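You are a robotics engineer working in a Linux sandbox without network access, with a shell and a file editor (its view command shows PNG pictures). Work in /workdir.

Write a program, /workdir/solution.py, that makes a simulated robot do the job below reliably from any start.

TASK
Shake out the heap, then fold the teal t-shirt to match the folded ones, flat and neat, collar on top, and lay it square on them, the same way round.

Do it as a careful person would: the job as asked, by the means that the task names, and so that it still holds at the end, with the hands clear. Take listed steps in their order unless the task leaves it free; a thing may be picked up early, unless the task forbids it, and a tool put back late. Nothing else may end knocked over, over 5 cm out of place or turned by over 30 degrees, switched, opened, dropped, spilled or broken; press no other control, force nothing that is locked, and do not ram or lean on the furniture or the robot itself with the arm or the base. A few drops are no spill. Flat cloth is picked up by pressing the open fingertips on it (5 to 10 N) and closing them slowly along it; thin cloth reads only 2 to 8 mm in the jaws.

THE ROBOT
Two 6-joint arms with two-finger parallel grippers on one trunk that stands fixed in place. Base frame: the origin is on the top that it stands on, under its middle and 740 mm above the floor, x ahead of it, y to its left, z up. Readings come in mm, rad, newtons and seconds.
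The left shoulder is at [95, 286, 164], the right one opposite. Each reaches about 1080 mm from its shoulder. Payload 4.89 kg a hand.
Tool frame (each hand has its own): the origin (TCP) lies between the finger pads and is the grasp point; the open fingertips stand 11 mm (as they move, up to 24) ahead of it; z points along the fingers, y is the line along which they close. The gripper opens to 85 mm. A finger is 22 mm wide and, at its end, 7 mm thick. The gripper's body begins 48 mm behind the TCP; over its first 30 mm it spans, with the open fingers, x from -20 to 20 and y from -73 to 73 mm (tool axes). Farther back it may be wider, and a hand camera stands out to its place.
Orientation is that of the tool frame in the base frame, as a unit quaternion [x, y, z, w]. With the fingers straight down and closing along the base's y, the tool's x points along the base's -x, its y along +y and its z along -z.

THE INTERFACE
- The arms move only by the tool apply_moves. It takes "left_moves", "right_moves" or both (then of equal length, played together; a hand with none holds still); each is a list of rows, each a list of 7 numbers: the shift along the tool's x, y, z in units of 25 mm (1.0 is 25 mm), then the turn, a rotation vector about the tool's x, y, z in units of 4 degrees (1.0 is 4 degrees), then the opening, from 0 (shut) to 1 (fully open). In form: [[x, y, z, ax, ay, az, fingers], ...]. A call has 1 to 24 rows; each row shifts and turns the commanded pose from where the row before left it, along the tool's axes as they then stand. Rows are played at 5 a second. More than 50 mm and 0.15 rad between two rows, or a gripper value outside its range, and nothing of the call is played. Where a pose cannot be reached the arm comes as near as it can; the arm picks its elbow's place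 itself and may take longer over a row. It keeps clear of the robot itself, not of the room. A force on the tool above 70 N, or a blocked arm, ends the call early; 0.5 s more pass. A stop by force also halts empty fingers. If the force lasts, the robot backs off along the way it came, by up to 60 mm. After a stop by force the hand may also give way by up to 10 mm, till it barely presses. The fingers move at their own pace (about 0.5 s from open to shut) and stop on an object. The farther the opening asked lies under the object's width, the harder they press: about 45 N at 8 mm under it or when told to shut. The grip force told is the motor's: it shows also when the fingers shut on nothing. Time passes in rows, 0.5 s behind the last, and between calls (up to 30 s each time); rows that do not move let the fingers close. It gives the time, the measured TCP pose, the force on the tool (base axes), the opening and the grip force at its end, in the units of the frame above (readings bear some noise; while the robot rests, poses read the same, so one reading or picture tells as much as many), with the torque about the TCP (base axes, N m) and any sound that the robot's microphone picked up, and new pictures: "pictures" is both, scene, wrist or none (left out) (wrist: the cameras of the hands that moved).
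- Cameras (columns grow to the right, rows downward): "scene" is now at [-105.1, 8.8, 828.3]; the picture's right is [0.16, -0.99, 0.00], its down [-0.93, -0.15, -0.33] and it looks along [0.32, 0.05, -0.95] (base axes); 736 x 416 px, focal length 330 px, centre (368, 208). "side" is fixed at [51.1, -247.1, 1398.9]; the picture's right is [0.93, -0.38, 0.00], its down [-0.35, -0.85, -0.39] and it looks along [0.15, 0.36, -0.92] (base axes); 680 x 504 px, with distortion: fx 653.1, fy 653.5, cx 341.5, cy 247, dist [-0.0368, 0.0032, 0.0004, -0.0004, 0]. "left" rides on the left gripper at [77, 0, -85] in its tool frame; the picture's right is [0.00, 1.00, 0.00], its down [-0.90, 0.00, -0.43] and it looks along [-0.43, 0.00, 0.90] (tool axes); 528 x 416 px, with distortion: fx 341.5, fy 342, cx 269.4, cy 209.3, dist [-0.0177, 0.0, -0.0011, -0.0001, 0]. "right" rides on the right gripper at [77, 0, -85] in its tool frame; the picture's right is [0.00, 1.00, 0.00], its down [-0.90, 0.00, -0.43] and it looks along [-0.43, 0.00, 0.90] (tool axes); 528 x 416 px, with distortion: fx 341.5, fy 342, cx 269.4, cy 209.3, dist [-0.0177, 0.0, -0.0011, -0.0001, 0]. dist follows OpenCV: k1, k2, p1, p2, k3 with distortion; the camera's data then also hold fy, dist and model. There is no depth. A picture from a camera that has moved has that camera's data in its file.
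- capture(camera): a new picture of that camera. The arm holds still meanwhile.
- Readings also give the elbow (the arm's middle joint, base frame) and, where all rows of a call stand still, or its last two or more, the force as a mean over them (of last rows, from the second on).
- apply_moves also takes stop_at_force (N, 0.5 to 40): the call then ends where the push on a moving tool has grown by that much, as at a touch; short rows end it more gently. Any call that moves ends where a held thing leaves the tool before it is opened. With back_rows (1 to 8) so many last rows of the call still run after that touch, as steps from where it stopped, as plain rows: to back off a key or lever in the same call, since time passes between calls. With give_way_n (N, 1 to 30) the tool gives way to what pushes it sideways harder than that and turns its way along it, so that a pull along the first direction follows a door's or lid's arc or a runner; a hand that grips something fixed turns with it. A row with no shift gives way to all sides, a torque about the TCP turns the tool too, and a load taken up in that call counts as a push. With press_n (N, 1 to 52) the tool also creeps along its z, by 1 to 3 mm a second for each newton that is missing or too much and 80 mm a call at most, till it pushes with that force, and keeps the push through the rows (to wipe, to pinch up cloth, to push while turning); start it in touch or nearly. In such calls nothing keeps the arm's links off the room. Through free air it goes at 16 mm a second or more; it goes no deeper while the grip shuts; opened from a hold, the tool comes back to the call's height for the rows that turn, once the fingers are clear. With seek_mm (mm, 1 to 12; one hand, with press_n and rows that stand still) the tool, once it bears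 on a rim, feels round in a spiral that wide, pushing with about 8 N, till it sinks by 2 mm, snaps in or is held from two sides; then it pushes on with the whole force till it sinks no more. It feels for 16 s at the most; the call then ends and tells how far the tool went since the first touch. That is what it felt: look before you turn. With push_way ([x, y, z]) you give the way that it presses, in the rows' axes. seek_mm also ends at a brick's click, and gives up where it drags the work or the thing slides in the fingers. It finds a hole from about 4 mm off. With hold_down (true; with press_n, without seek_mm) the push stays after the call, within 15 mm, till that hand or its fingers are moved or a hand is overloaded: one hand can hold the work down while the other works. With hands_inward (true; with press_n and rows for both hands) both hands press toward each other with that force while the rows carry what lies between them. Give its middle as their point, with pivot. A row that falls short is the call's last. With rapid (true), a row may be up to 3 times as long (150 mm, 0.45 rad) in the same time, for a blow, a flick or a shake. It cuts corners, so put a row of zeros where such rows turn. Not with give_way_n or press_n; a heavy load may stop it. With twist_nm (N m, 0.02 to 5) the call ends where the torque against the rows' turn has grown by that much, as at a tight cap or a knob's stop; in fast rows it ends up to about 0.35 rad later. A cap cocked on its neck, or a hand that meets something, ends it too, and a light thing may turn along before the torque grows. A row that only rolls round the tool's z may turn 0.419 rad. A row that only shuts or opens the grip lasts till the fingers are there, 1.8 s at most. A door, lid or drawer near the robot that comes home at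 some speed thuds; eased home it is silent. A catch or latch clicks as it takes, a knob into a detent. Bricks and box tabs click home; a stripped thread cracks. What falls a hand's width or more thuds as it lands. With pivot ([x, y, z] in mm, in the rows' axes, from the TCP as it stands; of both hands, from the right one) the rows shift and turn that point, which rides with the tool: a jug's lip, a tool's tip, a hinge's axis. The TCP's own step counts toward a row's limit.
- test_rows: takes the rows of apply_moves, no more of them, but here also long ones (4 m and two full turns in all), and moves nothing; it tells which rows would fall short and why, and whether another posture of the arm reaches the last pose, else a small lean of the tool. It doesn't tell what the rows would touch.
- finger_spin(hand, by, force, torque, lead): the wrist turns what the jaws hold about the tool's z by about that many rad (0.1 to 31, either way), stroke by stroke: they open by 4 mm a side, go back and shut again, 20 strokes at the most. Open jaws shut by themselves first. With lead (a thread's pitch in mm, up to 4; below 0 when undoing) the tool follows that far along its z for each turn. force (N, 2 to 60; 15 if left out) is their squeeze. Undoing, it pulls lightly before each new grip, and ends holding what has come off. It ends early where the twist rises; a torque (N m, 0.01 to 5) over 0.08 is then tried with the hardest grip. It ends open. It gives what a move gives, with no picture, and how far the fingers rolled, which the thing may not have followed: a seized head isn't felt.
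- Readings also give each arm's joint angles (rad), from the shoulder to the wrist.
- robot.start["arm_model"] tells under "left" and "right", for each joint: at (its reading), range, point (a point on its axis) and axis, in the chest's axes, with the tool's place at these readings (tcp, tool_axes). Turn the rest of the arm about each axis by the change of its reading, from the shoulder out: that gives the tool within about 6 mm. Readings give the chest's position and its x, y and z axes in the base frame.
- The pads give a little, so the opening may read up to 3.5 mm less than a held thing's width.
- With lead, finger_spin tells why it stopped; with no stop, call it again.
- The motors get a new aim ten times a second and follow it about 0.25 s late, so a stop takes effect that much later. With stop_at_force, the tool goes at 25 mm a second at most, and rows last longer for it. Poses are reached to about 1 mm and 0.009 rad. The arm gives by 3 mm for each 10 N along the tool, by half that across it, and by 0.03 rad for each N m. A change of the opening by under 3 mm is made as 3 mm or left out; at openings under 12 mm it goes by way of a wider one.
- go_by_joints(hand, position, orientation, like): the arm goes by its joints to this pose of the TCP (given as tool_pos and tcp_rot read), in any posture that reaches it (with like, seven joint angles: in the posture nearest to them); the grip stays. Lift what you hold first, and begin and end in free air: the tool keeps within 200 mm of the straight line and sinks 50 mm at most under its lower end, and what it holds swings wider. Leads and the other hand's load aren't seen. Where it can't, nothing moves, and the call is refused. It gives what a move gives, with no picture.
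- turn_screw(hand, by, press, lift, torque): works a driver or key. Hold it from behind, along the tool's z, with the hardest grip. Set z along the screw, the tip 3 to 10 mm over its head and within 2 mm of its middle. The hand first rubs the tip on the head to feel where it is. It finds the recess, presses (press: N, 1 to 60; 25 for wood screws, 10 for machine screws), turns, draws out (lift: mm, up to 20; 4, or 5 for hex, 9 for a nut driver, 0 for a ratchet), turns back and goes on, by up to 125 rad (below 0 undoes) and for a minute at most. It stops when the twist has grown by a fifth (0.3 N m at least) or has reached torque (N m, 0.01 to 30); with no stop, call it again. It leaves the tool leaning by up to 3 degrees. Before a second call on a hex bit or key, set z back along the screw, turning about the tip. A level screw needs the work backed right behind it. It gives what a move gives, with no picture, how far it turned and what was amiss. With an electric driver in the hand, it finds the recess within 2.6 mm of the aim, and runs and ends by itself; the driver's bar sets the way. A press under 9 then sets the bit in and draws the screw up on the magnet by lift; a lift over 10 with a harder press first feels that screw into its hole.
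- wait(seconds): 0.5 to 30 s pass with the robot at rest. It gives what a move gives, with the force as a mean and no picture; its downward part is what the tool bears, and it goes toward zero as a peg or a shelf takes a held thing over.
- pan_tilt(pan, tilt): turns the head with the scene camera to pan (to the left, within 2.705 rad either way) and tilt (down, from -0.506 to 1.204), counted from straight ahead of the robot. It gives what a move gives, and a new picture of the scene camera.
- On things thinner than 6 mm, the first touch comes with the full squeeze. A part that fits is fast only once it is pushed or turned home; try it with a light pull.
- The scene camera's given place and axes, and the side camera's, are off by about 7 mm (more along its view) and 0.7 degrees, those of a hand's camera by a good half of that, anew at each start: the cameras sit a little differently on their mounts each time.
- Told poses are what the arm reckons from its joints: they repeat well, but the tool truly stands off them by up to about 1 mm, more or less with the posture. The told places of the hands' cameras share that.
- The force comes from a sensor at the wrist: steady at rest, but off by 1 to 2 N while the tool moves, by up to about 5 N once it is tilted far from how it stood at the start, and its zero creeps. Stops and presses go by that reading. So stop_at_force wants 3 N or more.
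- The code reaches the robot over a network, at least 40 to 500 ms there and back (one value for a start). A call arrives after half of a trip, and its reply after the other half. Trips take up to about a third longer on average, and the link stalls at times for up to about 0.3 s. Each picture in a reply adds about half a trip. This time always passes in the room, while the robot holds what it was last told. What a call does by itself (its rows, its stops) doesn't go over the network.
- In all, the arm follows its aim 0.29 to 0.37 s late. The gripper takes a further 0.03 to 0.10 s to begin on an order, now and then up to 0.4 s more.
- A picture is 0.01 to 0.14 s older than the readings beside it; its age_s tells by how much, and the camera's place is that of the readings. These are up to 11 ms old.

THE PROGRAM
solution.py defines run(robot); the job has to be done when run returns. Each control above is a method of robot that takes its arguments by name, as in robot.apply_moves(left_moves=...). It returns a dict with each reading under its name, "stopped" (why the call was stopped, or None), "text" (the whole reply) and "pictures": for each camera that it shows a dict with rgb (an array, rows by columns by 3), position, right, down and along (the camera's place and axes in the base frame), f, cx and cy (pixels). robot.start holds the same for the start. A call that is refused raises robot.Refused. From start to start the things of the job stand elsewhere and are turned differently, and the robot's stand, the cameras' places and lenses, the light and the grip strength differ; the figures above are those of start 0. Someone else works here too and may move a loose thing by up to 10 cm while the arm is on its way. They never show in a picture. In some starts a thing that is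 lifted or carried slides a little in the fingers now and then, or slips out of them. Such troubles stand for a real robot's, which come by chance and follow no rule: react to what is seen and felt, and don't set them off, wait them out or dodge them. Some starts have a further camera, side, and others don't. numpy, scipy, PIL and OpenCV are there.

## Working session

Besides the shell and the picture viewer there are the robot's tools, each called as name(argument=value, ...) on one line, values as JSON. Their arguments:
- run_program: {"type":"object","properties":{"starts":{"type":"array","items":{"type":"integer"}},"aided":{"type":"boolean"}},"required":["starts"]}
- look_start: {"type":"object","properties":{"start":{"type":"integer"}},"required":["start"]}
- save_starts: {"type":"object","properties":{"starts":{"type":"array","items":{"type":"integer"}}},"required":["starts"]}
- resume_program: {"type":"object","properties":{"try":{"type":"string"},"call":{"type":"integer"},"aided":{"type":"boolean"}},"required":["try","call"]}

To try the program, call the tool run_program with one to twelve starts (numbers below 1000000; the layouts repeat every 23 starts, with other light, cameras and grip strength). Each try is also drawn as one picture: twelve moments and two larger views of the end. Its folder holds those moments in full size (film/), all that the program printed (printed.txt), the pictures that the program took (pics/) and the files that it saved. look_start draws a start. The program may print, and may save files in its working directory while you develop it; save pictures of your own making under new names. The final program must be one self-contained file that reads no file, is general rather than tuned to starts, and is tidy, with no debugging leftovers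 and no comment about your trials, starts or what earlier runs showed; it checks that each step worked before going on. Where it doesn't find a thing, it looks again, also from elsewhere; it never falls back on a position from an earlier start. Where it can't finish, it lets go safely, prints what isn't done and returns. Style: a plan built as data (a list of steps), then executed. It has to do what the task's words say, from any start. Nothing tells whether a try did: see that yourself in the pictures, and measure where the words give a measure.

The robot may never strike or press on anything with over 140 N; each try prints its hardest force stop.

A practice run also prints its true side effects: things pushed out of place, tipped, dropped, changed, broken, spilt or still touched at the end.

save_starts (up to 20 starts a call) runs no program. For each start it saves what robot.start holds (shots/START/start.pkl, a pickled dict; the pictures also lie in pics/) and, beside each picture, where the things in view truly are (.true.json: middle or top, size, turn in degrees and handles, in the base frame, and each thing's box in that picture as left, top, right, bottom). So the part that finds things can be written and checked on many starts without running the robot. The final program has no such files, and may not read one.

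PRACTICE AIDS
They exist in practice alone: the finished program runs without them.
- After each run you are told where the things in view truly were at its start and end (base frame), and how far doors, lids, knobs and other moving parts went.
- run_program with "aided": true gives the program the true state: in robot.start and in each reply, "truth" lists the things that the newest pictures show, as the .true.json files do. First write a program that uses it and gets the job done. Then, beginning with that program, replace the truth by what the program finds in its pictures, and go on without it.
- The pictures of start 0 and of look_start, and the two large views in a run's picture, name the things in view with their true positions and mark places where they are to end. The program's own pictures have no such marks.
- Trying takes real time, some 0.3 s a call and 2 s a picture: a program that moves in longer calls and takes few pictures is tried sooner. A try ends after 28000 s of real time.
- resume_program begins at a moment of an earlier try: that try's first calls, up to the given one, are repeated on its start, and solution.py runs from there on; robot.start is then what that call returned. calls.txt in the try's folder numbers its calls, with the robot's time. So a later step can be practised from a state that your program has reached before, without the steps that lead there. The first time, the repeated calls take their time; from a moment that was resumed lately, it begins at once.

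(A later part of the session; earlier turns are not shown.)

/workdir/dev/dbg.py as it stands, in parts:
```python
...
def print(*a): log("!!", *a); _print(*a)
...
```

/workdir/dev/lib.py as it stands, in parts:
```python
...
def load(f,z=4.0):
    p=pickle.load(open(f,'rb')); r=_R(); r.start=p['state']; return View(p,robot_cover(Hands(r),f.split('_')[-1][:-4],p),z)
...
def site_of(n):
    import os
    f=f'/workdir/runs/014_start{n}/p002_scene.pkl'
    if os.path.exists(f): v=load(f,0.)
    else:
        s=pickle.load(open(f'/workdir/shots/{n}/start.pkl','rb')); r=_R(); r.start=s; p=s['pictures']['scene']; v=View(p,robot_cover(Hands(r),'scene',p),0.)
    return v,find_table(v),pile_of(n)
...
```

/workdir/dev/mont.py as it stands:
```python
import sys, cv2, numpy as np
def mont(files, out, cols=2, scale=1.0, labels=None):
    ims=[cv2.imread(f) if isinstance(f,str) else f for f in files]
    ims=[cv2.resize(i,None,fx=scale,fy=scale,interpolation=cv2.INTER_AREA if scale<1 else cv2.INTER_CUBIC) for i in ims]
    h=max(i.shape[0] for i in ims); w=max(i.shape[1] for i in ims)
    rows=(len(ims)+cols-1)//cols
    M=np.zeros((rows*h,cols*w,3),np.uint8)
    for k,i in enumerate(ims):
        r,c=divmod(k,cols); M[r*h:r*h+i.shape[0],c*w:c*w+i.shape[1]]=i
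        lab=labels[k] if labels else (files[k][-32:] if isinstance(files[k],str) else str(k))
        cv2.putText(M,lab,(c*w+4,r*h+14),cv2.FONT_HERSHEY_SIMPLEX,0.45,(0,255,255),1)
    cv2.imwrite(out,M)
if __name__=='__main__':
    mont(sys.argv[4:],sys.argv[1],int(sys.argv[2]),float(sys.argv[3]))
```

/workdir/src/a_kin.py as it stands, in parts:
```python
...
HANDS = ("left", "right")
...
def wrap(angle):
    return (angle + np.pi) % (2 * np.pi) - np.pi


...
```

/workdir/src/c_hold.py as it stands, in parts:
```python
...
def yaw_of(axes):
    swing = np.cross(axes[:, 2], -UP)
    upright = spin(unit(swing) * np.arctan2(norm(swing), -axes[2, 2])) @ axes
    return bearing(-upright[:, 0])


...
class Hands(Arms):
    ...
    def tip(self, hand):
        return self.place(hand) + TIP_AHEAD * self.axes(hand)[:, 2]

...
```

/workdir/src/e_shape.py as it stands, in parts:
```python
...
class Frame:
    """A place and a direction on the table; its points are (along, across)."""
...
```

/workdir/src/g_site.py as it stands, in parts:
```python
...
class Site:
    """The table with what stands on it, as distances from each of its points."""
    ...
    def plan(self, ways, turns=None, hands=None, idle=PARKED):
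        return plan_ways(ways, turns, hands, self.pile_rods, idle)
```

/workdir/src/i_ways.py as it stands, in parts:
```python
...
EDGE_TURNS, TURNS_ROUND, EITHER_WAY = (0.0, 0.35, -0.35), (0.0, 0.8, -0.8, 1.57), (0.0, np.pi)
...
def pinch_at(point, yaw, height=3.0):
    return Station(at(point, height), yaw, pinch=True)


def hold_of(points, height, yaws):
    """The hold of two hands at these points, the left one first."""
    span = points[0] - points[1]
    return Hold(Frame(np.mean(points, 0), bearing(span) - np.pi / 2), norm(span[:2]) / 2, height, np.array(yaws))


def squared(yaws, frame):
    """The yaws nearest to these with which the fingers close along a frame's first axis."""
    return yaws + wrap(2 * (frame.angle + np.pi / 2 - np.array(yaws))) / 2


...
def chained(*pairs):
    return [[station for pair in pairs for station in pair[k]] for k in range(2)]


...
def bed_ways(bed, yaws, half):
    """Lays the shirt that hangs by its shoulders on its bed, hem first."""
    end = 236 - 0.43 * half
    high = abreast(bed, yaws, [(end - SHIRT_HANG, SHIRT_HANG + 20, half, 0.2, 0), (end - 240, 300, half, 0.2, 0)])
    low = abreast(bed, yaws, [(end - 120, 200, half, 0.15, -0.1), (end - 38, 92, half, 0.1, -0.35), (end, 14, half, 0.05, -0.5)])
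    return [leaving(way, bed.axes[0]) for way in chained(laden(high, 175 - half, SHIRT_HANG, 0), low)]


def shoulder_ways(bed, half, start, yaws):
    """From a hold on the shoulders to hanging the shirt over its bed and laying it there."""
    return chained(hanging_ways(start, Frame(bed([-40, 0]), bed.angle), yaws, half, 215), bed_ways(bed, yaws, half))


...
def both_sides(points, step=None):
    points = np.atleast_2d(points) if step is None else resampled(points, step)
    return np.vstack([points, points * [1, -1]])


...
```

```bash
cd /workdir; cat > /tmp/q58.py <<'EOF'
exec(open('/workdir/dev/lib.py').read())
n=int(sys.argv[1]); v,table,pile=site_of(n); aside,lane,bed,trail=[Frame(*x) for x in pickle.load(open(f'/tmp/places{n}.pkl','rb'))]; site=Site(table,aside)
for half in (140,150,160,170,185):
    grips=lane(both_sides([165,half])); yaws=[lane.angle+np.pi/2+.5,lane.angle+np.pi/2-.5]
    start=hold_of(grips,130,yaws); sq=squared(yaws,start.frame); ways=chained([[pinch_at(g,y)] for g,y in zip(grips,yaws)],shoulder_ways(bed,start.half,start,sq+wrap(bed.angle-start.frame.angle)))
    print(half,'prefix',[round(site.plan([w[:k] for w in ways],[EDGE_TURNS]*2,HANDS)[0],1) for k in range(2,len(ways[0])+1)])
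    print('   pairs',[round(site.plan([w[k:k+2] for w in ways],[EITHER_WAY]*2,HANDS)[0],1) for k in range(len(ways[0])-1)],'single',[round(site.plan([w[k:k+1]*2 for w in ways],[EITHER_WAY]*2,HANDS)[0],1) for k in range(len(ways[0]))])
    c,p=site.plan(bed_ways(bed,np.full(2,bed.angle+np.pi/2),half),[EITHER_WAY]*2,HANDS); print('   bed only',round(c,1),p and [round(np.degrees(yaw_of(p[h][0][1]))) for h in HANDS])
print([[w[k].tip.round().tolist() for w in ways] for k in range(len(ways[0]))])
EOF
OMP_NUM_THREADS=1 python3 /tmp/q58.py 13;  OMP_NUM_THREADS=1 python3 /tmp/q58.py 0
```

```text
140 prefix [0.0, 0.0, 0.2, 0.4, 100.0, 100.0, 100.0, 100.0, 100.0, 100.0]
   pairs [0.0, 0.0, 0.1, 0.3, 100.0, 0.3, 0.3, 0.0, 0.0, 0.0] single [0.0, 0.0, 0.0, 0.1, 0.3, 0.0, 0.5, 0.0, 0.0, 0.0, 0.0]
   bed only 0.4 [70, 70]
150 prefix [0.0, 0.0, 0.2, 0.4, 100.0, 100.0, 100.0, 100.0, 100.0, 100.0]
   pairs [0.0, 0.0, 0.1, 0.3, 100.0, 0.5, 0.4, 0.0, 0.0, 0.0] single [0.0, 0.0, 0.0, 0.1, 0.3, 0.0, 0.6, 0.0, 0.0, 0.0, 0.0]
   bed only 0.7 [70, 70]
160 prefix [0.0, 0.0, 0.2, 0.4, 100.0, 100.0, 100.0, 100.0, 100.0, 100.0]
   pairs [0.0, 0.0, 0.1, 0.3, 100.0, 0.7, 0.6, 0.0, 0.0, 0.0] single [0.0, 0.0, 0.0, 0.1, 0.3, 0.0, 1.0, 0.0, 0.0, 0.0, 0.0]
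   bed only 0.8 [70, 70]
170 prefix [0.0, 0.0, 0.3, 0.5, 100.0, 100.0, 100.0, 100.0, 100.0, 100.0]
   pairs [0.0, 0.0, 0.3, 0.3, 100.0, 0.7, 0.6, 0.1, 0.0, 0.0] single [0.0, 0.0, 0.0, 0.3, 0.3, 0.0, 1.0, 0.1, 0.0, 0.0, 0.0]
   bed only 0.9 [70, 70]
185 prefix [0.0, 0.0, 0.3, 0.5, 1.6, 1.7, 100.0, 100.0, 100.0, 100.0]
   pairs [0.0, 0.0, 0.3, 0.3, 100.0, 0.7, 0.6, 0.1, 0.0, 0.0] single [0.0, 0.0, 0.0, 0.3, 0.3, 0.0, 1.0, 0.1, 0.0, 0.0, 0.0]
   bed only 0.9 [70, 70]
[[[465.0, 104.0, 3.0], [400.0, -261.0, 3.0]], [[465.0, 104.0, 130.0], [400.0, -261.0, 130.0]], [[385.0, 60.0, 325.0], [292.0, -289.0, 325.0]], [[305.0, 16.0, 520.0], [184.0, -317.0, 520.0]], [[318.0, 52.0, 520.0], [171.0, -352.0, 520.0]], [[74.0, 109.0, 465.0], [-52.0, -239.0, 465.0]], [[267.0, 38.0, 300.0], [140.0, -309.0, 300.0]], [[380.0, -3.0, 200.0], [253.0, -350.0, 200.0]], [[457.0, -31.0, 92.0], [330.0, -378.0, 92.0]], [[492.0, -44.0, 14.0], [366.0, -391.0, 14.0]], [[516.0, -52.0, 79.0], [389.0, -400.0, 79.0]]]
140 prefix [0.0, 0.0, 0.0, 0.0, 0.0, 0.0, 4.3, 4.7, 4.7, 4.7, 4.7, 4.7]
   pairs [0.0, 0.0, 0.0, 0.0, 0.0, 0.0, 4.2, 4.3, 0.0, 0.0, 0.0, 0.0] single [0.0, 0.0, 0.0, 0.0, 0.0, 0.0, 0.0, 7.5, 0.0, 0.0, 0.0, 0.0, 0.0]
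   bed only 4.3 [35, 35]
150 prefix [0.0, 0.0, 0.0, 0.0, 0.0, 0.0, 4.9, 5.5, 5.5, 5.5, 5.5, 5.5]
   pairs [0.0, 0.0, 0.0, 0.0, 0.0, 0.0, 4.9, 4.9, 0.0, 0.0, 0.0, 0.0] single [0.0, 0.0, 0.0, 0.0, 0.0, 0.0, 0.0, 8.7, 0.0, 0.0, 0.0, 0.0, 0.0]
   bed only 4.9 [35, 35]
160 prefix [0.0, 0.0, 0.0, 0.0, 0.0, 0.0, 5.6, 6.3, 6.4, 6.4, 6.4, 6.4]
   pairs [0.0, 0.0, 0.0, 0.0, 0.0, 0.0, 5.5, 5.6, 0.2, 0.0, 0.0, 0.0] single [0.0, 0.0, 0.0, 0.0, 0.0, 0.0, 0.0, 9.8, 0.0, 0.0, 0.0, 0.0, 0.0]
   bed only 5.7 [35, 35]
170 prefix [0.0, 0.0, 0.0, 0.0, 0.0, 0.0, 6.6, 7.3, 7.3, 7.3, 7.3, 7.3]
   pairs [0.0, 0.0, 0.0, 0.0, 0.0, 0.0, 6.3, 6.3, 0.2, 0.0, 0.0, 0.0] single [0.0, 0.0, 0.0, 0.0, 0.0, 0.0, 0.0, 10.9, 0.0, 0.0, 0.0, 0.0, 0.0]
   bed only 6.4 [-145, 35]
185 prefix [0.0, 0.0, 0.0, 0.0, 0.0, 0.0, 100.0, 100.0, 100.0, 100.0, 100.0, 100.0]
   pairs [0.0, 0.0, 0.0, 0.0, 0.0, 0.0, 7.6, 7.8, 0.2, 0.0, 0.3, 0.1] single [0.0, 0.0, 0.0, 0.0, 0.0, 0.0, 0.0, 12.0, 0.0, 0.0, 0.0, 0.2, 0.0]
   bed only 10.2 [-145, -145]
[[[335.0, 325.0, 3.0], [492.0, -10.0, 3.0]], [[335.0, 325.0, 130.0], [492.0, -10.0, 130.0]], [[360.0, 325.0, 228.0], [392.0, -40.0, 228.0]], [[386.0, 302.0, 325.0], [292.0, -48.0, 325.0]], [[405.0, 259.0, 422.0], [200.0, -35.0, 422.0]], [[410.0, 198.0, 520.0], [120.0, -5.0, 520.0]], [[441.0, 220.0, 520.0], [89.0, -27.0, 520.0]], [[274.0, 406.0, 465.0], [-29.0, 194.0, 465.0]], [[392.0, 239.0, 300.0], [89.0, 26.0, 300.0]], [[460.0, 140.0, 200.0], [157.0, -72.0, 200.0]], [[507.0, 73.0, 92.0], [204.0, -139.0, 92.0]], [[529.0, 42.0, 14.0], [226.0, -170.0, 14.0]], [[544.0, 21.0, 79.0], [241.0, -191.0, 79.0]]]
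```

```bash
cd /workdir; wc -l src/*.py; cat src/a_kin.py src/b_move.py
```

```text
  171 src/a_kin.py
  185 src/b_move.py
  171 src/c_hold.py
  199 src/d_see.py
   42 src/e_shape.py
   85 src/g_site.py
   80 src/h_cloth.py
  370 src/i_ways.py
  599 src/j_job.py
 1902 total
import collections
import contextlib
import itertools

import cv2
import numpy as np
from scipy import ndimage, optimize
from scipy.spatial.transform import Rotation

# ---------------------------------------------------------------- geometry

HANDS = ("left", "right")
OTHER = {"left": "right", "right": "left"}
SIDE = {"left": 1.0, "right": -1.0}
UP = np.array([0.0, 0.0, 1.0])


def unit(v):
    v = np.asarray(v, float)
    return v / np.maximum(np.linalg.norm(v, axis=-1, keepdims=True), 1e-9)


def norm(v):
    return np.linalg.norm(v, axis=-1)


def heading(angle):
    return np.array([np.cos(angle), np.sin(angle)])


def bearing(v):
    return float(np.arctan2(v[1], v[0]))


def perp(v):
    return np.array([-v[1], v[0]])


def wrap(angle):
    return (angle + np.pi) % (2 * np.pi) - np.pi


def at(xy, z):
    return np.array([xy[0], xy[1], z], float)


def spin(vector):
    return Rotation.from_rotvec(vector).as_matrix()


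def fingers_down(yaw, lean=0.0, toward=0.0):
    """Tool axes with the camera on the side opposite to yaw, the fingers leaning toward a bearing."""
    upright = spin(UP * yaw) @ np.diag([-1.0, 1.0, -1.0])
    return spin(lean * np.array([np.sin(toward), -np.cos(toward), 0.0])) @ upright


# ---------------------------------------------------------------- the arms' model

UPPER_ARM, FOREARM, WRIST_OFFSET, WRIST_LINK, TOOL_LENGTH = 425.0, 392.0, 134.0, 100.0, 242.0
SHOULDER = {hand: np.array([60.0, 420.0 * SIDE[hand], 164.0]) for hand in HANDS}
JOINT_LOW = np.array([-2.82, -1.52, 0.035, -1.01, -2.82, -2.91])
JOINT_HIGH = np.array([2.82, 1.81, 2.83, 4.62, 2.82, 2.91])
LINK_RADII = np.array([68, 62, 52, 62, 45, 46, 46, 46, 36, 24, 33], float)
WARY_RADII = LINK_RADII + 8 + 30 * np.isin(np.arange(11), (1, 2))
MAST = (np.array([[0, 0, 0], [40, 0, 165], [0, 0, 170], [-130, -30, 830]], float),
        np.array([[0, 0, 160], [-70, 0, 165], [-120, 0, 780], [-130, 30, 830]], float),
        np.array([42, 36, 24, 65], float))


def arm_plane(hand, yaw):
    zero = np.zeros_like(yaw)
    ahead = np.stack([np.cos(yaw), np.sin(yaw), zero], -1)
    return ahead, SIDE[hand] * np.stack([np.sin(yaw), -np.cos(yaw), zero], -1)


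def forward(hand, q):
    """Tool places, tool axes and link capsules for rows of six joint angles."""
    q = np.atleast_2d(q)
    ahead, inward = arm_plane(hand, -SIDE[hand] * q[:, 0])

    def tilted(angle):
        return np.sin(angle)[:, None] * ahead + np.cos(angle)[:, None] * UP

    base = SHOULDER[hand] + 0 * ahead
    elbow = base + UPPER_ARM * tilted(q[:, 1])
    wrist1 = elbow + FOREARM * tilted(q[:, 1] + q[:, 2])
    pitch = q[:, 1] + q[:, 2] - q[:, 3]
    link = tilted(pitch + np.pi / 2)
    wrist2 = wrist1 + WRIST_OFFSET * inward
    wrist3 = wrist2 + WRIST_LINK * link
    z = -np.sin(q[:, 4:5]) * tilted(pitch) + np.cos(q[:, 4:5]) * inward
    roll = -SIDE[hand] * q[:, 5:6]
    x = -np.cos(roll) * link - np.sin(roll) * np.cross(z, link)
    y = np.cross(z, x)
    tcp = wrist3 + TOOL_LENGTH * z
    ends = [(base * [1, 1, 0], base + 30 * UP), (base, base + 150 * inward),
            (base + 138 * inward, elbow + 138 * inward), (elbow + 153 * inward, elbow + 7 * inward),
            (elbow + 7 * inward, wrist1 + 7 * inward), (wrist1 - 10 * inward, wrist2),
            (wrist2 - 15 * link, wrist3), (wrist3 - 15 * z, tcp - 115 * z),
            (tcp - 45 * y - 58 * z, tcp + 45 * y - 58 * z), (tcp + 30 * x - 120 * z, tcp + 78 * x - 90 * z),
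            (tcp - 50 * z, tcp + 8 * z)]
    links = (np.stack([a for a, _ in ends], 1), np.stack([b for _, b in ends], 1), LINK_RADII)
    return tcp, np.stack([x, y, z], -1), links


def inverse(hand, places, axes):
    """Joint angles (elbow up, wrist unflipped) for tool poses; NaN where out of reach."""
    places, axes = np.reshape(places, (-1, 3)), np.reshape(axes, (-1, 3, 3))
    side, z = SIDE[hand], axes[:, :, 2]
    w = places - TOOL_LENGTH * z - SHOULDER[hand]
    with np.errstate(invalid="ignore"):
        yaw = np.arctan2(w[:, 1], w[:, 0]) + side * np.arcsin(WRIST_OFFSET / norm(w[:, :2]))
        ahead, inward = arm_plane(hand, yaw)
        swing = np.arccos(np.clip((z * inward).sum(1), -1, 1))
        pitch = np.arctan2(-(z * ahead).sum(1), -z[:, 2])
        link = np.cos(pitch)[:, None] * ahead - np.sin(pitch)[:, None] * UP
        out = (w * ahead).sum(1) - WRIST_LINK * np.cos(pitch)
        high = w[:, 2] + WRIST_LINK * np.sin(pitch)
        elbow = np.arccos((out ** 2 + high ** 2 - UPPER_ARM ** 2 - FOREARM ** 2) / (2 * UPPER_ARM * FOREARM))
        lift = np.arctan2(out, high) - np.arctan2(FOREARM * np.sin(elbow), UPPER_ARM + FOREARM * np.cos(elbow))
        x = axes[:, :, 0]
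        roll = np.arctan2(-(x * np.cross(z, link)).sum(1), -(x * link).sum(1))
    return np.stack([-side * yaw, lift, elbow, lift + elbow - pitch, swing, -side * roll], 1)


def links_at(hand, q):
    return forward(hand, np.nan_to_num(q))[2]


def part(links, index):
    return links[0][..., index, :], links[1][..., index, :], links[2][index]


def gap(first, second):
    """Least distance between two sets of capsules, for each row of poses."""
    p, d1 = first[0][..., :, None, :], (first[1] - first[0])[..., :, None, :]
    q, d2 = second[0][..., None, :, :], (second[1] - second[0])[..., None, :, :]
    r = p - q

    def dot(u, v):
        return np.einsum("...i,...i->...", u, v)

    a, e, b, c, f = dot(d1, d1) + 1e-6, dot(d2, d2) + 1e-6, dot(d1, d2), dot(d1, r), dot(d2, r)
    s = np.clip((b * f - c * e) / np.maximum(a * e - b * b, 1e-6), 0, 1)
    t = np.clip((b * s + f) / e, 0, 1)
    s = np.clip((b * t - c) / a, 0, 1)
    apart = norm(r + s[..., None] * d1 - t[..., None] * d2) - first[2][:, None] - second[2][None, :]
    return apart.min((-1, -2))


def own_room(hand, q):
    """Room (mm) that an arm has to the mast, itself, the table and its joints' ends; below 0 it has none."""
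    q = np.atleast_2d(q)
    valid = np.isfinite(q).all(1)
    q = np.where(valid[:, None], q, 0.0)
    links = links_at(hand, q)
    lowest = np.minimum(links[0][:, 3:10, 2], links[1][:, 3:10, 2]) - LINK_RADII[3:10]
    joints = np.minimum(q - JOINT_LOW, JOINT_HIGH - q).min(1)
    wrist_out = ((links[1][:, 6] - SHOULDER[hand]) * arm_plane(hand, -SIDE[hand] * q[:, 0])[0]).sum(1)
    room = np.min([gap(part(links, slice(2, 11)), MAST) - 6,
                   gap(part(links, slice(5, 11)), part(links, slice(0, 3))) - 14,
                   gap(part(links, slice(8, 10)), part(links, slice(1, 3))) - 36,
                   gap(part(links, slice(8, 11)), part(links, slice(4, 5))),
                   lowest[:, :4].min(1) - 50, lowest[:, 4:].min(1) + 30, wrist_out - 60,
                   400 * (joints - 0.04), 300 * (q[:, 2] - 0.25), 200 * (np.sin(q[:, 4]) - 0.25)], 0)
    return np.where(valid, room, -1e3)


def room_between(first, second):
    """Room (mm) between the links of the two arms, less the margin that the robot keeps."""
    return gap((*first[:2], WARY_RADII), (*second[:2], WARY_RADII))


# ---------------------------------------------------------------- moving

ROW_MM, ROW_RAD, ROWS_A_CALL = 48.0, 0.145, 24
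LEAST_ROOM = 8.0


class Trouble(Exception):
    """A step did not work out; the plan goes on from what is seen then."""


def blend(start, end, shares):
    """Poses on the straight way between two poses."""
    turn = Rotation.from_matrix(start[1].T @ end[1]).as_rotvec()
    shares = np.asarray(shares, float)[:, None]
    return start[0] + shares * (end[0] - start[0]), start[1] @ spin(shares * turn)


def steps_of(track):
    places, axes = track
    turns = Rotation.from_matrix(np.swapaxes(axes[:-1], 1, 2) @ axes[1:]).as_rotvec()
    return np.einsum("nji,nj->ni", axes[:-1], np.diff(places, axis=0)), turns


def through(poses, samples=12):
    """A finely sampled track through poses, straight from each to the next."""
    shares = np.arange(1, samples + 1) / samples
    legs = [blend(a, b, shares) for a, b in zip(poses, poses[1:])]
    return (np.concatenate([[poses[0][0]]] + [leg[0] for leg in legs]),
            np.concatenate([[poses[0][1]]] + [leg[1] for leg in legs]))


def paced(tracks, row_mm, row_rad):
    """The tracks cut into rows that take each hand no faster than asked."""
    effort = 1e-6
    for track in tracks.values():
        shifts, turns = steps_of(track)
        effort = np.maximum(effort, np.maximum(norm(shifts) / row_mm, norm(turns) / row_rad))
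    time = np.concatenate([[0], np.cumsum(effort)])
    marks = np.interp(np.linspace(0, time[-1], int(np.ceil(time[-1])) + 1), time, np.arange(len(time)))
    index = np.minimum(marks.astype(int), len(time) - 2)
    share = (marks - index)[:, None]
    result = {}
    for hand, (places, axes) in tracks.items():
        turns = steps_of((places, axes))[1][index]
        result[hand] = (places[index] + share * (places[index + 1] - places[index]), axes[index] @ spin(share * turns))
    return result


class Arms:
    """Both arms: readings, checked moves and pictures."""

    def __init__(self, robot):
        self.robot, self.now = robot, robot.start
        self.opening = {hand: 0.0 if self.width(hand) < 20 else min(1.0, self.width(hand) / 85) for hand in HANDS}
        self.dice = np.random.default_rng(0)
        self.keep_off = None

    def place(self, hand):
        return np.array(self.now[hand + "_tool_pos"], float)

    def axes(self, hand):
        return Rotation.from_quat(self.now[hand + "_tcp_rot"]).as_matrix()

    def pose(self, hand):
        return self.place(hand), self.axes(hand)

    def joints(self, hand):
        return np.delete(np.array(self.now[hand + "_joint angles"], float), 2)

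    def width(self, hand):
        return self.now[hand + "_width"]

    def force(self, hand):
        return np.array(self.now[hand + "_ft_force"], float)

    def call(self, control, **arguments):
        try:
            self.now = {**self.now, **getattr(self.robot, control)(**arguments)}
        except self.robot.Refused as refusal:
            raise Trouble(f"{control} was refused: {refusal}")
        return self.now

    def picture(self, camera):
        return self.call("capture", camera=camera)["pictures"][camera]

    def room(self, joint_tracks):
        """Least room along joint tracks; an arm without one stands still."""
        q = {hand: np.atleast_2d(joint_tracks.get(hand, self.joints(hand))) for hand in HANDS}
        room = room_between(*(links_at(hand, q[hand]) for hand in HANDS))
        for hand, track in joint_tracks.items():
            room = np.minimum(room, own_room(hand, track))
            if len(q[hand]) > 1 and not np.abs(np.diff(q[hand], axis=0)).max() < 2.0:
                return -1e3
        if len(room) > 2 and room[0] > -100:
            room = room + max(0.0, 2 * LEAST_ROOM - room[0]) * np.linspace(1, 0, len(room))
        return float(room.min())

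    def track_room(self, tracks):
        return self.room({hand: inverse(hand, *track) for hand, track in tracks.items()})

    def play(self, tracks, opening=None, speed=240.0, rest=0, **options):
        """Plays tracks that begin at the hands' present poses, at a speed in mm a second."""
        pace = speed / 5
        self.opening.update(opening or {})
        if pace > ROW_MM:
            options["rapid"] = True
        for _ in range(7):
            tracks, rows = paced(tracks, pace, ROW_RAD * max(1.0, pace / ROW_MM)), {}
            for hand, track in tracks.items():
                shifts, turns = steps_of(track)
                steps = np.vstack([np.hstack([shifts / 25, np.degrees(turns) / 4]), np.zeros((rest, 6))])[:ROWS_A_CALL]
                rows[hand] = np.hstack([steps, np.full((len(steps), 1), self.opening[hand])])
            stopped = self.send(rows, **options)
            if stopped and "stop_at_force" not in options:
                raise Trouble(stopped)
            misses = np.max([norm(places - self.place(hand)) + 50 * norm(axes - self.axes(hand)).max(1)
                             for hand, (places, axes) in tracks.items()], 0)
            if stopped or misses[-1] < (6 if len(misses) > ROWS_A_CALL + 1 else 15):
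                return
            reached = int(np.argmin(misses))
            if reached == 0 or misses[reached] > 45:
                break
            onward = min(reached + (1 if reached == ROWS_A_CALL else 2), len(misses) - 1)
            tracks = self.lines({hand: list(zip(*track))[onward:] for hand, track in tracks.items()})
        raise Trouble("an arm fell short")

    def send(self, rows, **options):
        self.call("apply_moves", **{hand + "_moves": np.asarray(rows[hand], float).tolist() for hand in rows}, **options)
        self.opening.update({hand: float(rows[hand][-1][6]) for hand in rows})
        return self.now["stopped"]

    def lines(self, ways):
        return {hand: through([self.pose(hand)] + list(poses)) for hand, poses in ways.items()}

    def go(self, ways, **options):
        """Takes each hand straight through its list of poses."""
        tracks = self.lines(ways)
        if self.track_room(tracks) < -8:
            raise Trouble("no room for the arms on this way")
        self.play(tracks, **options)

    def shift(self, offsets, **options):
        self.go({hand: [(self.place(hand) + offset, self.axes(hand))] for hand, offset in offsets.items()}, **options)

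    def grip(self, openings, rows=1, **options):
        return self.send({hand: [[0] * 6 + [opening]] * rows for hand, opening in openings.items()}, **options)

    def free_way(self, goals, floor, keep_off=None):
        """Joint tracks to the goal poses, with the tools above a floor and clear of the capsules keep_off."""
        ends = {hand: (self.joints(hand), inverse(hand, *goal)[0]) for hand, goal in goals.items()}
        if not all(np.isfinite(end).all() for _, end in ends.values()):
            raise Trouble("a pose is out of reach")
        share = np.linspace(0, 1, 25)[:, None]
        best = (-1e9, None)
        for attempt in range(600):
            tracks, room = {}, 1e3
            for hand, (start, end) in ends.items():
                reach = min(attempt, 60) / 60 * np.array([0.7, 0.5, 0.6, 0.6, 0.5, 0.0])
                timing = share ** np.exp(self.dice.normal() * min(attempt, 20) / 40)
                tracks[hand] = start + timing * (end - start) + np.sin(np.pi * share) * self.dice.normal(size=6) * reach
                places, _, links = forward(hand, tracks[hand])
                limit = np.minimum(floor, np.minimum(places[0, 2] + norm(places[:, :2] - places[0, :2]),
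                                                     places[-1, 2] + norm(places[:, :2] - places[-1, :2])))
                room = min(room, (places[:, 2] - limit).min() + 32)
                if keep_off is not None:
                    off = gap(part(links, slice(3, 11)), keep_off)
                    room = min(room, off.min() + max(0.0, 25 - min(off[0], off[-1])))
            if room > best[0]:
                room = min(room, self.room(tracks))
            if room > best[0]:
                best = (room, tracks)
            if best[0] > 20 - attempt / 5 and best[0] > 0:
                return best[1]
        raise Trouble("no free way for the arms")

    def travel(self, goals, floor=120.0, keep_off=None, speed=500.0, **options):
        """Takes the hands to poses by a free way in joint space."""
        tracks = {}
        for hand, q in self.free_way(goals, floor, keep_off or self.keep_off).items():
            places, axes, _ = forward(hand, q)
            places[0], axes[0] = self.pose(hand)
            tracks[hand] = (places, axes)
        self.play(tracks, speed=speed, **options)
```

```bash
cd /workdir; cat src/c_hold.py src/d_see.py
```

```text
# ---------------------------------------------------------------- ways of the fingertips
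# A way is a list of stations. A station's lean is a level vector that points where the fingers point;
# its length is their angle from the plumb line. Its load is the capsules of hanging cloth that the arm
# should not brush. None in a way stands for the hand as it is.

Station = collections.namedtuple("Station", "tip yaw lean pinch load", defaults=((0.0, 0.0), False, None))
Choices = collections.namedtuple("Choices", "places axes starts ends offsets costs joints")

TIP_AHEAD, OPEN_TIP_AHEAD, HOVER = 22.0, 11.0, 40.0
ASIDE = {hand: (at((230, 770 * SIDE[hand]), 330), fingers_down(0.9 * SIDE[hand])) for hand in HANDS}
REST = {hand: (at((500, 470 * SIDE[hand]), 300), fingers_down(0.0)) for hand in HANDS}
DONE = {hand: (at((510, 190 * SIDE[hand]), 320), fingers_down(0.0)) for hand in HANDS}
PARKED = {hand: inverse(hand, *ASIDE[hand])[0] for hand in HANDS}
LEANS = [[0.0, 0.0]] + [size * heading(k * np.pi / 4) for size in (0.18, 0.36, 0.58, 0.8) for k in range(8)]
FREEDOM = np.array([[*lean, twist] for twist in (0.0, 0.55, -0.55) for lean in LEANS])
FINGER_CORNERS = np.array([[x, side * y, z] for x in (-11, 11) for side in (-1, 1) for y, z in ((24, TIP_AHEAD), (64, -40))])
PINCH_LEANS = np.array([0.0, 0.15, -0.15, 0.3, -0.3, 0.45, -0.45, 0.6, -0.6, 0.72, -0.72])


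def leaning(yaws, leans):
    """Tool axes for yaws and leans."""
    return spin(np.c_[leans[:, 1], -leans[:, 0], 0 * yaws]) @ spin(np.outer(yaws, UP)) @ fingers_down(0.0)


def yaw_of(axes):
    swing = np.cross(axes[:, 2], -UP)
    upright = spin(unit(swing) * np.arctan2(norm(swing), -axes[2, 2])) @ axes
    return bearing(-upright[:, 0])


def shortfall(room):
    return np.maximum(0, 28 - room) / 25 + 100 * (room < LEAST_ROOM)


def standing(hand, q):
    """The one choice of a hand that stays as it is."""
    places, axes, links = forward(hand, q)
    return Choices(places, axes, links[0], links[1], np.zeros((1, 3)), np.zeros(1), np.atleast_2d(q))


def choices(hand, station, keep_off, rival):
    """The poses near a station, best first.

    A pinch may lean only along the fingers' width, so that both touch. rival is the other hand's place."""
    tip, yaw, lean, pinch, load = station
    offsets = np.outer(PINCH_LEANS, [*heading(yaw), 0]) if pinch else FREEDOM
    axes = leaning(yaw + offsets[:, 2], lean + offsets[:, :2])
    places = tip - TIP_AHEAD * axes[:, :, 2]
    lifts = np.maximum(0, 2 - places[:, 2] - (axes[:, 2] @ FINGER_CORNERS.T).min(1))
    places[:, 2] += lifts
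    q = inverse(hand, places, axes)
    links, room = links_at(hand, q), own_room(hand, q)
    if pinch:
        room = np.minimum(room, own_room(hand, inverse(hand, places + HOVER * UP, axes)))
    if keep_off is not None:
        room = np.minimum(room, gap(part(links, slice(3, 10)), keep_off) + 15)
    costs = (1.0 if tip[2] < 90 else 0.4) * norm(offsets) + lifts / 30 + shortfall(room) + 100 * (norm(lean + offsets[:, :2]) > 1.02)
    if load is not None:
        costs += np.clip(32 - gap(part(links, slice(0, 5)), load), 0, 90) / 18 + abs(offsets[:, :2] @ heading(yaw)) + abs(offsets[:, 2])
    crowding = np.maximum(0, 260 - norm(links[1][:, 5:8, :2] - rival[:2]).min(1)) / 120
    order = np.argsort(costs + crowding)
    order = order[costs[order] < 100]
    return Choices(*(field[order] for field in (places, axes, links[0], links[1], offsets, costs, np.nan_to_num(q))))


def way_choices(hand, way, turn, other_way, keep_off, idle):
    """The choices at each station of a way with its yaws turned, or None where one has none."""
    found, waiting = [], forward(OTHER[hand], idle[OTHER[hand]])[0][0]
    for station, other in zip(way, other_way):
        found.append(choices(hand, station._replace(yaw=station.yaw + turn), keep_off, other.tip if other else waiting)
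                     if station else standing(hand, idle[hand]))
        if not len(found[-1].costs):
            return None
    return found


def best_poses(found, idle, kept):
    """The cheapest run through the first choices of one or both hands, as its cost and each hand's poses."""
    count = len(next(iter(found.values())))
    runs = [[Choices(*(field[:kept] for field in options)) for options in found.get(hand, [standing(hand, idle[hand])] * count)]
            for hand in HANDS]
    total, sources = 0.0, []
    for k, (left, right) in enumerate(zip(*runs)):
        if k:
            left_step, right_step = (0.5 * norm(run[k].offsets[:, None] - run[k - 1].offsets)
                                     + 100 * (norm(run[k].joints[:, None] - run[k - 1].joints) > 3) for run in runs)
            left_sums = left_step[:, :, None] + total
            right_sums = left_sums.min(1)[:, None] + right_step
            sources.append((left_sums.argmin(1), right_sums.argmin(2)))
            total = right_sums.min(2)
        apart = room_between((left.starts[:, None], left.ends[:, None]), (right.starts, right.ends))
        total = total + left.costs[:, None] + right.costs + shortfall(apart) * (len(left.costs) * len(right.costs) > 1)
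        if total.min() >= 100:
            return 100.0, None
    picks = [np.unravel_index(np.argmin(total), total.shape)]
    for left_source, right_source in reversed(sources):
        picks.insert(0, (left_source[picks[0][0], right_source[picks[0]]], right_source[picks[0]]))
    return float(total.min()), {hand: [(options.places[pick[k]], options.axes[pick[k]]) for options, pick in zip(runs[k], picks)]
                                for k, hand in enumerate(HANDS) if hand in found}


def passable(poses, idle):
    """Whether the arms have room all along the straight legs between their poses."""
    q = {hand: inverse(hand, *through(stops, 5))[1:] for hand, stops in poses.items()}
    return (all(own_room(hand, track).min() > 2 and np.abs(np.diff(track, axis=0)).max() < 2 for hand, track in q.items())
            and room_between(*(links_at(hand, q.get(hand, idle[hand])) for hand in HANDS)).min() > 2)


def plan_ways(ways, turns=None, hands=None, keep_off=None, idle=PARKED):
    """Shares out one or two ways among the hands; returns the cost and each hand's poses (None where nothing fits).

    turns lists for each way the changes of its yaw that would do as well; idle holds the arms' joints as they stand."""
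    trials = []
    for order in [hands] if hands else itertools.permutations(HANDS, len(ways)):
        options = []
        for k, (hand, way) in enumerate(zip(order, ways)):
            other_way = ways[1 - k] if len(ways) == 2 else [None] * len(way)
            options.append([])
            for turn, flip in itertools.product(turns[k] if turns else (0.0,), (0.0, np.pi) if way[0] and way[0].pinch else (0.0,)):
                found = way_choices(hand, way, turn + flip, other_way, keep_off, idle)
                if found:
                    options[-1].append((0.4 * abs(wrap(2 * turn)), sum(station.costs.min() for station in found), found))
            if not options[-1]:
                break
        for pair in itertools.product(*options):
            trials.append((sum(extra + least for extra, least, _ in pair), sum(extra for extra, _, _ in pair),
                           {hand: found for hand, (_, _, found) in zip(order, pair)}))
    trials.sort(key=lambda trial: trial[0])
    best = (100.0, None)
    for kept, count in ((16, 20), (44, 6)):
        for least, extra, found in trials[:count]:
            if least < best[0] - 0.2:
                cost, poses = best_poses(found, idle, kept)
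                if cost + extra < best[0] and passable(poses, idle):
                    best = (cost + extra, poses)
        if best[1]:
            break
    return best


def legs(poses, first=None, last=None):
    return {hand: stops[first:last] for hand, stops in poses.items()}


class Hands(Arms):
    """Moves told by where the fingertips go."""

    def tip(self, hand):
        return self.place(hand) + TIP_AHEAD * self.axes(hand)[:, 2]

    def yaw(self, hand):
        return yaw_of(self.axes(hand))

    def postures(self):
        return {hand: self.joints(hand) for hand in HANDS}

    def unwind(self):
        """Takes an arm that has slipped into another posture back into the one that all ways are planned for."""
        for hand in HANDS:
            for place, axes in (REST[hand], ASIDE[hand]):
                if not norm(inverse(hand, *self.pose(hand))[0] - self.joints(hand)) < 0.3:
                    with contextlib.suppress(Trouble):
                        self.call("go_by_joints", hand=hand, position=place.tolist(), orientation=Rotation.from_matrix(axes).as_quat().tolist(),
                                  like=np.insert(inverse(hand, place, axes)[0], 2, 0.0).tolist())

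    def onward(self, hands, ways, turns=(0.0,)):
        """Poses that take the hands from where they are along their ways, or None."""
        _, poses = plan_ways([[None, *way] for way in ways], [turns] * len(ways), hands, self.keep_off, self.postures())
        return poses and legs(poses, 1)


# ---------------------------------------------------------------- seeing

CELL = 2.0
GRID_X, GRID_Y = np.arange(-300.0, 1000.0, CELL), np.arange(-800.0, 800.0, CELL)
GRID = np.stack(np.meshgrid(GRID_X, GRID_Y, indexing="ij"), -1)
CORNER = GRID[0, 0]


def project(camera, points):
    """Pixels of points in the base frame; far outside the picture for what the camera cannot see."""
    offset = np.asarray(points, float) - camera["position"]
    depth = offset @ np.asarray(camera["along"])
    x, y = (offset @ np.asarray(camera[axis]) / np.maximum(depth, 1.0) for axis in ("right", "down"))
    k1, k2, p1, p2, k3 = camera.get("dist", [0.0] * 5)
    r2 = x * x + y * y
    radial = 1 + r2 * (k1 + r2 * (k2 + r2 * k3))
    pixels = np.stack([camera["f"] * (x * radial + 2 * p1 * x * y + p2 * (r2 + 2 * x * x)) + camera["cx"],
                       camera.get("fy", camera["f"]) * (y * radial + p1 * (r2 + 2 * y * y) + 2 * p2 * x * y)
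                       + camera["cy"]], -1)
    return np.where(((depth < 1) | (r2 > 4))[..., None], -1e4, pixels)


def colours(rgb):
    """Masks of teal cloth, purple print and wood, by ratios that brightness does not change."""
    smooth = cv2.GaussianBlur(rgb.astype(np.float32), (0, 0), 0.8) + 6
    green, blue = np.log(smooth[..., 1] / smooth[..., 0]), np.log(smooth[..., 2] / smooth[..., 1])
    return ((green > 0.14) & (green - 1.3 * blue > 0.27), (blue > 0.28) & (green < -0.05),
            (green < -0.1) & (blue < -0.2) & (blue < green + 0.12))


def disc(radius):
    return cv2.getStructuringElement(cv2.MORPH_ELLIPSE, (2 * int(round(radius / CELL)) + 1,) * 2)


def grown(mask, radius):
    change = cv2.dilate if radius > 0 else cv2.erode
    return change(mask.astype(np.uint8), disc(abs(radius))) > 0


def area(mask):
    return float(mask.sum()) * CELL ** 2


def blobs(mask):
    """The connected parts of a mask, largest first."""
    count, labels, stats, _ = cv2.connectedComponentsWithStats(mask.astype(np.uint8), connectivity=4)
    return [labels == 1 + k for k in np.argsort(-stats[1:, cv2.CC_STAT_AREA])[:6]]


def sample(grid, points):
    cells = (np.asarray(points, float)[..., :2] - CORNER) / CELL
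    return ndimage.map_coordinates(np.asarray(grid, np.float32), np.moveaxis(np.atleast_2d(cells), -1, 0), order=1,
                                   mode="nearest").reshape(cells.shape[:-1])


def filled(polygon):
    cells = np.round((np.asarray(polygon) - CORNER)[:, ::-1] / CELL * 8).astype(np.int32)
    return cv2.fillPoly(np.zeros(GRID.shape[:2], np.uint8), [cells], 1, shift=3) > 0


def depth_in(mask):
    """Signed distance to a mask's edge, positive inside."""
    inside, outside = (cv2.distanceTransform(m.astype(np.uint8), cv2.DIST_L2, 5) for m in (mask, ~mask))
    return CELL * np.where(mask, inside - 0.5, 0.5 - outside)


def resampled(line, step):
    run = np.concatenate([[0], np.cumsum(norm(np.diff(line, axis=0)))])
    marks = np.linspace(0, run[-1], max(2, int(round(run[-1] / step)) + 1))
    return np.stack([np.interp(marks, run, line[:, k]) for k in range(2)], 1)


def outline(mask, step=CELL):
    """The outer edge of a mask, counter-clockwise seen from above, in even steps."""
    found = max(cv2.findContours(mask.astype(np.uint8), cv2.RETR_EXTERNAL, cv2.CHAIN_APPROX_NONE)[0], key=len)
    line = ndimage.gaussian_filter1d(found[:, 0, ::-1] * CELL + CORNER, 1.2, axis=0, mode="wrap")
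    if (line[:, 0] * np.roll(line[:, 1], -1) - line[:, 1] * np.roll(line[:, 0], -1)).sum() < 0:
        line = line[::-1]
    return resampled(np.vstack([line, line[:1]]), step)[:-1]


def robot_cover(arms, name, camera):
    """The pixels of a picture that the robot itself may hide."""
    cover = np.zeros(camera["rgb"].shape[:2], np.uint8)
    bodies = [part(MAST, slice(0, 3))]
    for hand in HANDS:
        links = part(links_at(hand, arms.joints(hand)), slice(0, 7 if hand == name else 10))
        bodies.append((links[0][0], links[1][0], links[2]))
        for side in (-1, 1):
            inner = arms.width(hand) / 2 - 1
            finger = [(x * half, side * y, z) for x in (-1, 1) for half, z, reach in ((12, 25 - inner / 3.2, 12), (16, -55, 34))
                      for y in (inner, inner + reach)]
            pixels = project(camera, arms.place(hand) + np.array(finger) @ arms.axes(hand).T)
            if (pixels > -1e4).all():
                cv2.fillConvexPoly(cover, cv2.convexHull(pixels.astype(np.int32)), 1)
    for starts, ends, radii in bodies:
        for start, end, radius in zip(starts, ends, radii):
            balls = np.linspace(start, end, int(norm(end - start) / 12) + 2)
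            depths = (balls - camera["position"]) @ np.asarray(camera["along"])
            for pixel, depth, far in zip(project(camera, balls), depths, norm(balls - camera["position"])):
                if pixel[0] > -1e4 and far > 2.2 * radius + 60:
                    cv2.circle(cover, tuple(int(v) for v in pixel), int(camera["f"] * (radius + 2) * far / depth ** 2), 1, -1)
    return cover


class View:
    """A picture laid onto a level plane."""

    def __init__(self, camera, cover, height):
        self.camera, self.cover, self.height = camera, cover, height
        self.eye = np.asarray(camera["position"], float)
        pixels = project(camera, np.dstack([GRID, np.full(GRID.shape[:2], height)])).astype(np.float32)
        self.rgb = cv2.remap(camera["rgb"], pixels, None, cv2.INTER_LINEAR)
        self.seen = cv2.remap(1 - cover, pixels, None, cv2.INTER_NEAREST) > 0
        self.teal, self.purple, self.wood = (mask & self.seen for mask in colours(self.rgb))

    def level(self, height):
        return View(self.camera, self.cover, height)

    def hide(self, points):
        """Takes what lies behind the body with these corner points as not seen."""
        cast = self.eye + (points - self.eye) * ((self.eye[2] - self.height) / (self.eye[2] - points[:, 2]))[:, None]
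        self.seen = self.seen & ~filled(cv2.convexHull(cast[:, :2].astype(np.float32))[:, 0])
        self.teal, self.purple, self.wood = (mask & self.seen for mask in (self.teal, self.purple, self.wood))
        return self

    def add(self, other):
        """Fills in from another view what this one does not show."""
        for name in ("teal", "purple", "wood", "seen"):
            setattr(self, name, np.where(self.seen, getattr(self, name), getattr(other, name)))


class Eyes(Hands):
    """Looks at places on the table with the cameras."""

    def __init__(self, robot):
        super().__init__(robot)
        self.mounts = {}
        for hand in HANDS:
            camera, (place, axes) = robot.start["pictures"][hand], self.pose(hand)
            self.mounts[hand] = {**camera, "position": axes.T @ (camera["position"] - place),
                                 **{axis: axes.T @ camera[axis] for axis in ("right", "down", "along")}}

    def view(self, name, height=4.0):
        camera = self.picture(name)
        return View(camera, robot_cover(self, name, camera), height)

    def head_view(self, target, height=4.0):
        toward = np.asarray(target, float) - self.robot.start["pictures"]["scene"]["position"]
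        tilt = min(1.2, np.arctan2(-toward[2], norm(toward[:2])))
        camera = self.call("pan_tilt", pan=0.5 * bearing(toward), tilt=float(tilt))["pictures"]["scene"]
        return View(camera, robot_cover(self, "scene", camera), height)

    def lookouts(self, hand, points, other_q, keep_off):
        """Poses from which a hand's camera sees the points past the arms, and their costs."""
        mount, count = self.mounts[hand], 2500
        middle = (points.min(0) + points.max(0)) / 2
        eyes = middle + self.dice.uniform([-130, -130, 300], [130, 130, 680], (count, 3))
        along = unit(middle + self.dice.uniform(-150, 150, (count, 3)) * [1, 1, 0] - eyes)
        right = unit(np.cross(along, np.c_[heading(self.dice.uniform(-np.pi, np.pi, count)).T, np.zeros(count)]))
        axes = np.stack([right, np.cross(along, right), along], -1) @ np.array([mount[k] for k in ("right", "down", "along")])
        axes = Rotation.from_matrix(axes).as_matrix()
        places = eyes - axes @ mount["position"]
        u, v = np.moveaxis(project(mount, (points - places[:, None]) @ axes), -1, 0)
        rows, columns = mount["rgb"].shape[:2]
        tip_u, tip_v = project(mount, [13, 38, 14])
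        hidden = (v > tip_v - 6) & (abs(u - mount["cx"]) > tip_u - mount["cx"] - 6)
        cost = 20 * (hidden | (u < 6) | (v < 6) | (u > columns - 6) | (v > rows - 6)).mean(1)
        cost += (eyes[:, 2] - middle[2]) / 500 + 3 * norm((eyes - middle)[:, :2]) / (eyes[:, 2] - middle[2])
        best = np.argsort(cost)[:400]
        places, axes, eyes, cost = places[best], axes[best], eyes[best], cost[best]
        q = inverse(hand, places, axes)
        links, others = links_at(hand, q), links_at(OTHER[hand], other_q)
        room = np.minimum(own_room(hand, q), room_between(links, others))
        if keep_off is not None:
            room = np.minimum(room, gap(part(links, slice(3, 11)), keep_off))
        cost += shortfall(room) + 0.08 * np.nan_to_num(norm(q - self.joints(hand)))
        for point in points:
            ray = (eyes[:, None], point[None, None], np.zeros(1))
            cost += 20 / len(points) * (np.min([gap(ray, part(links, slice(0, 7))), gap(ray, others), gap(ray, MAST)], 0) < 0)
        return places, axes, cost

    def look(self, points, height=4.0, hands=HANDS, keep_off=None):
        """A view of points on the table from above, by one of the given hands; these end open."""
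        points, options = np.c_[points, np.full(len(points), height)], []
        for hand in hands:
            resting = {OTHER[hand]: REST[OTHER[hand]]} if OTHER[hand] in hands else {}
            other_q = inverse(OTHER[hand], *REST[OTHER[hand]]) if resting else self.joints(OTHER[hand])
            places, axes, cost = self.lookouts(hand, points, other_q, keep_off or self.keep_off)
            options += [(cost[k], hand, {hand: (places[k], axes[k]), **resting}) for k in np.argsort(cost)[:4]]
        for _, hand, goals in sorted(options, key=lambda option: option[0]):
            try:
                self.travel(goals, keep_off=keep_off, opening=dict.fromkeys(hands, 1.0), rest=1)
                return self.view(hand, height)
            except Trouble:
                continue
        raise Trouble("no place to look from")
```

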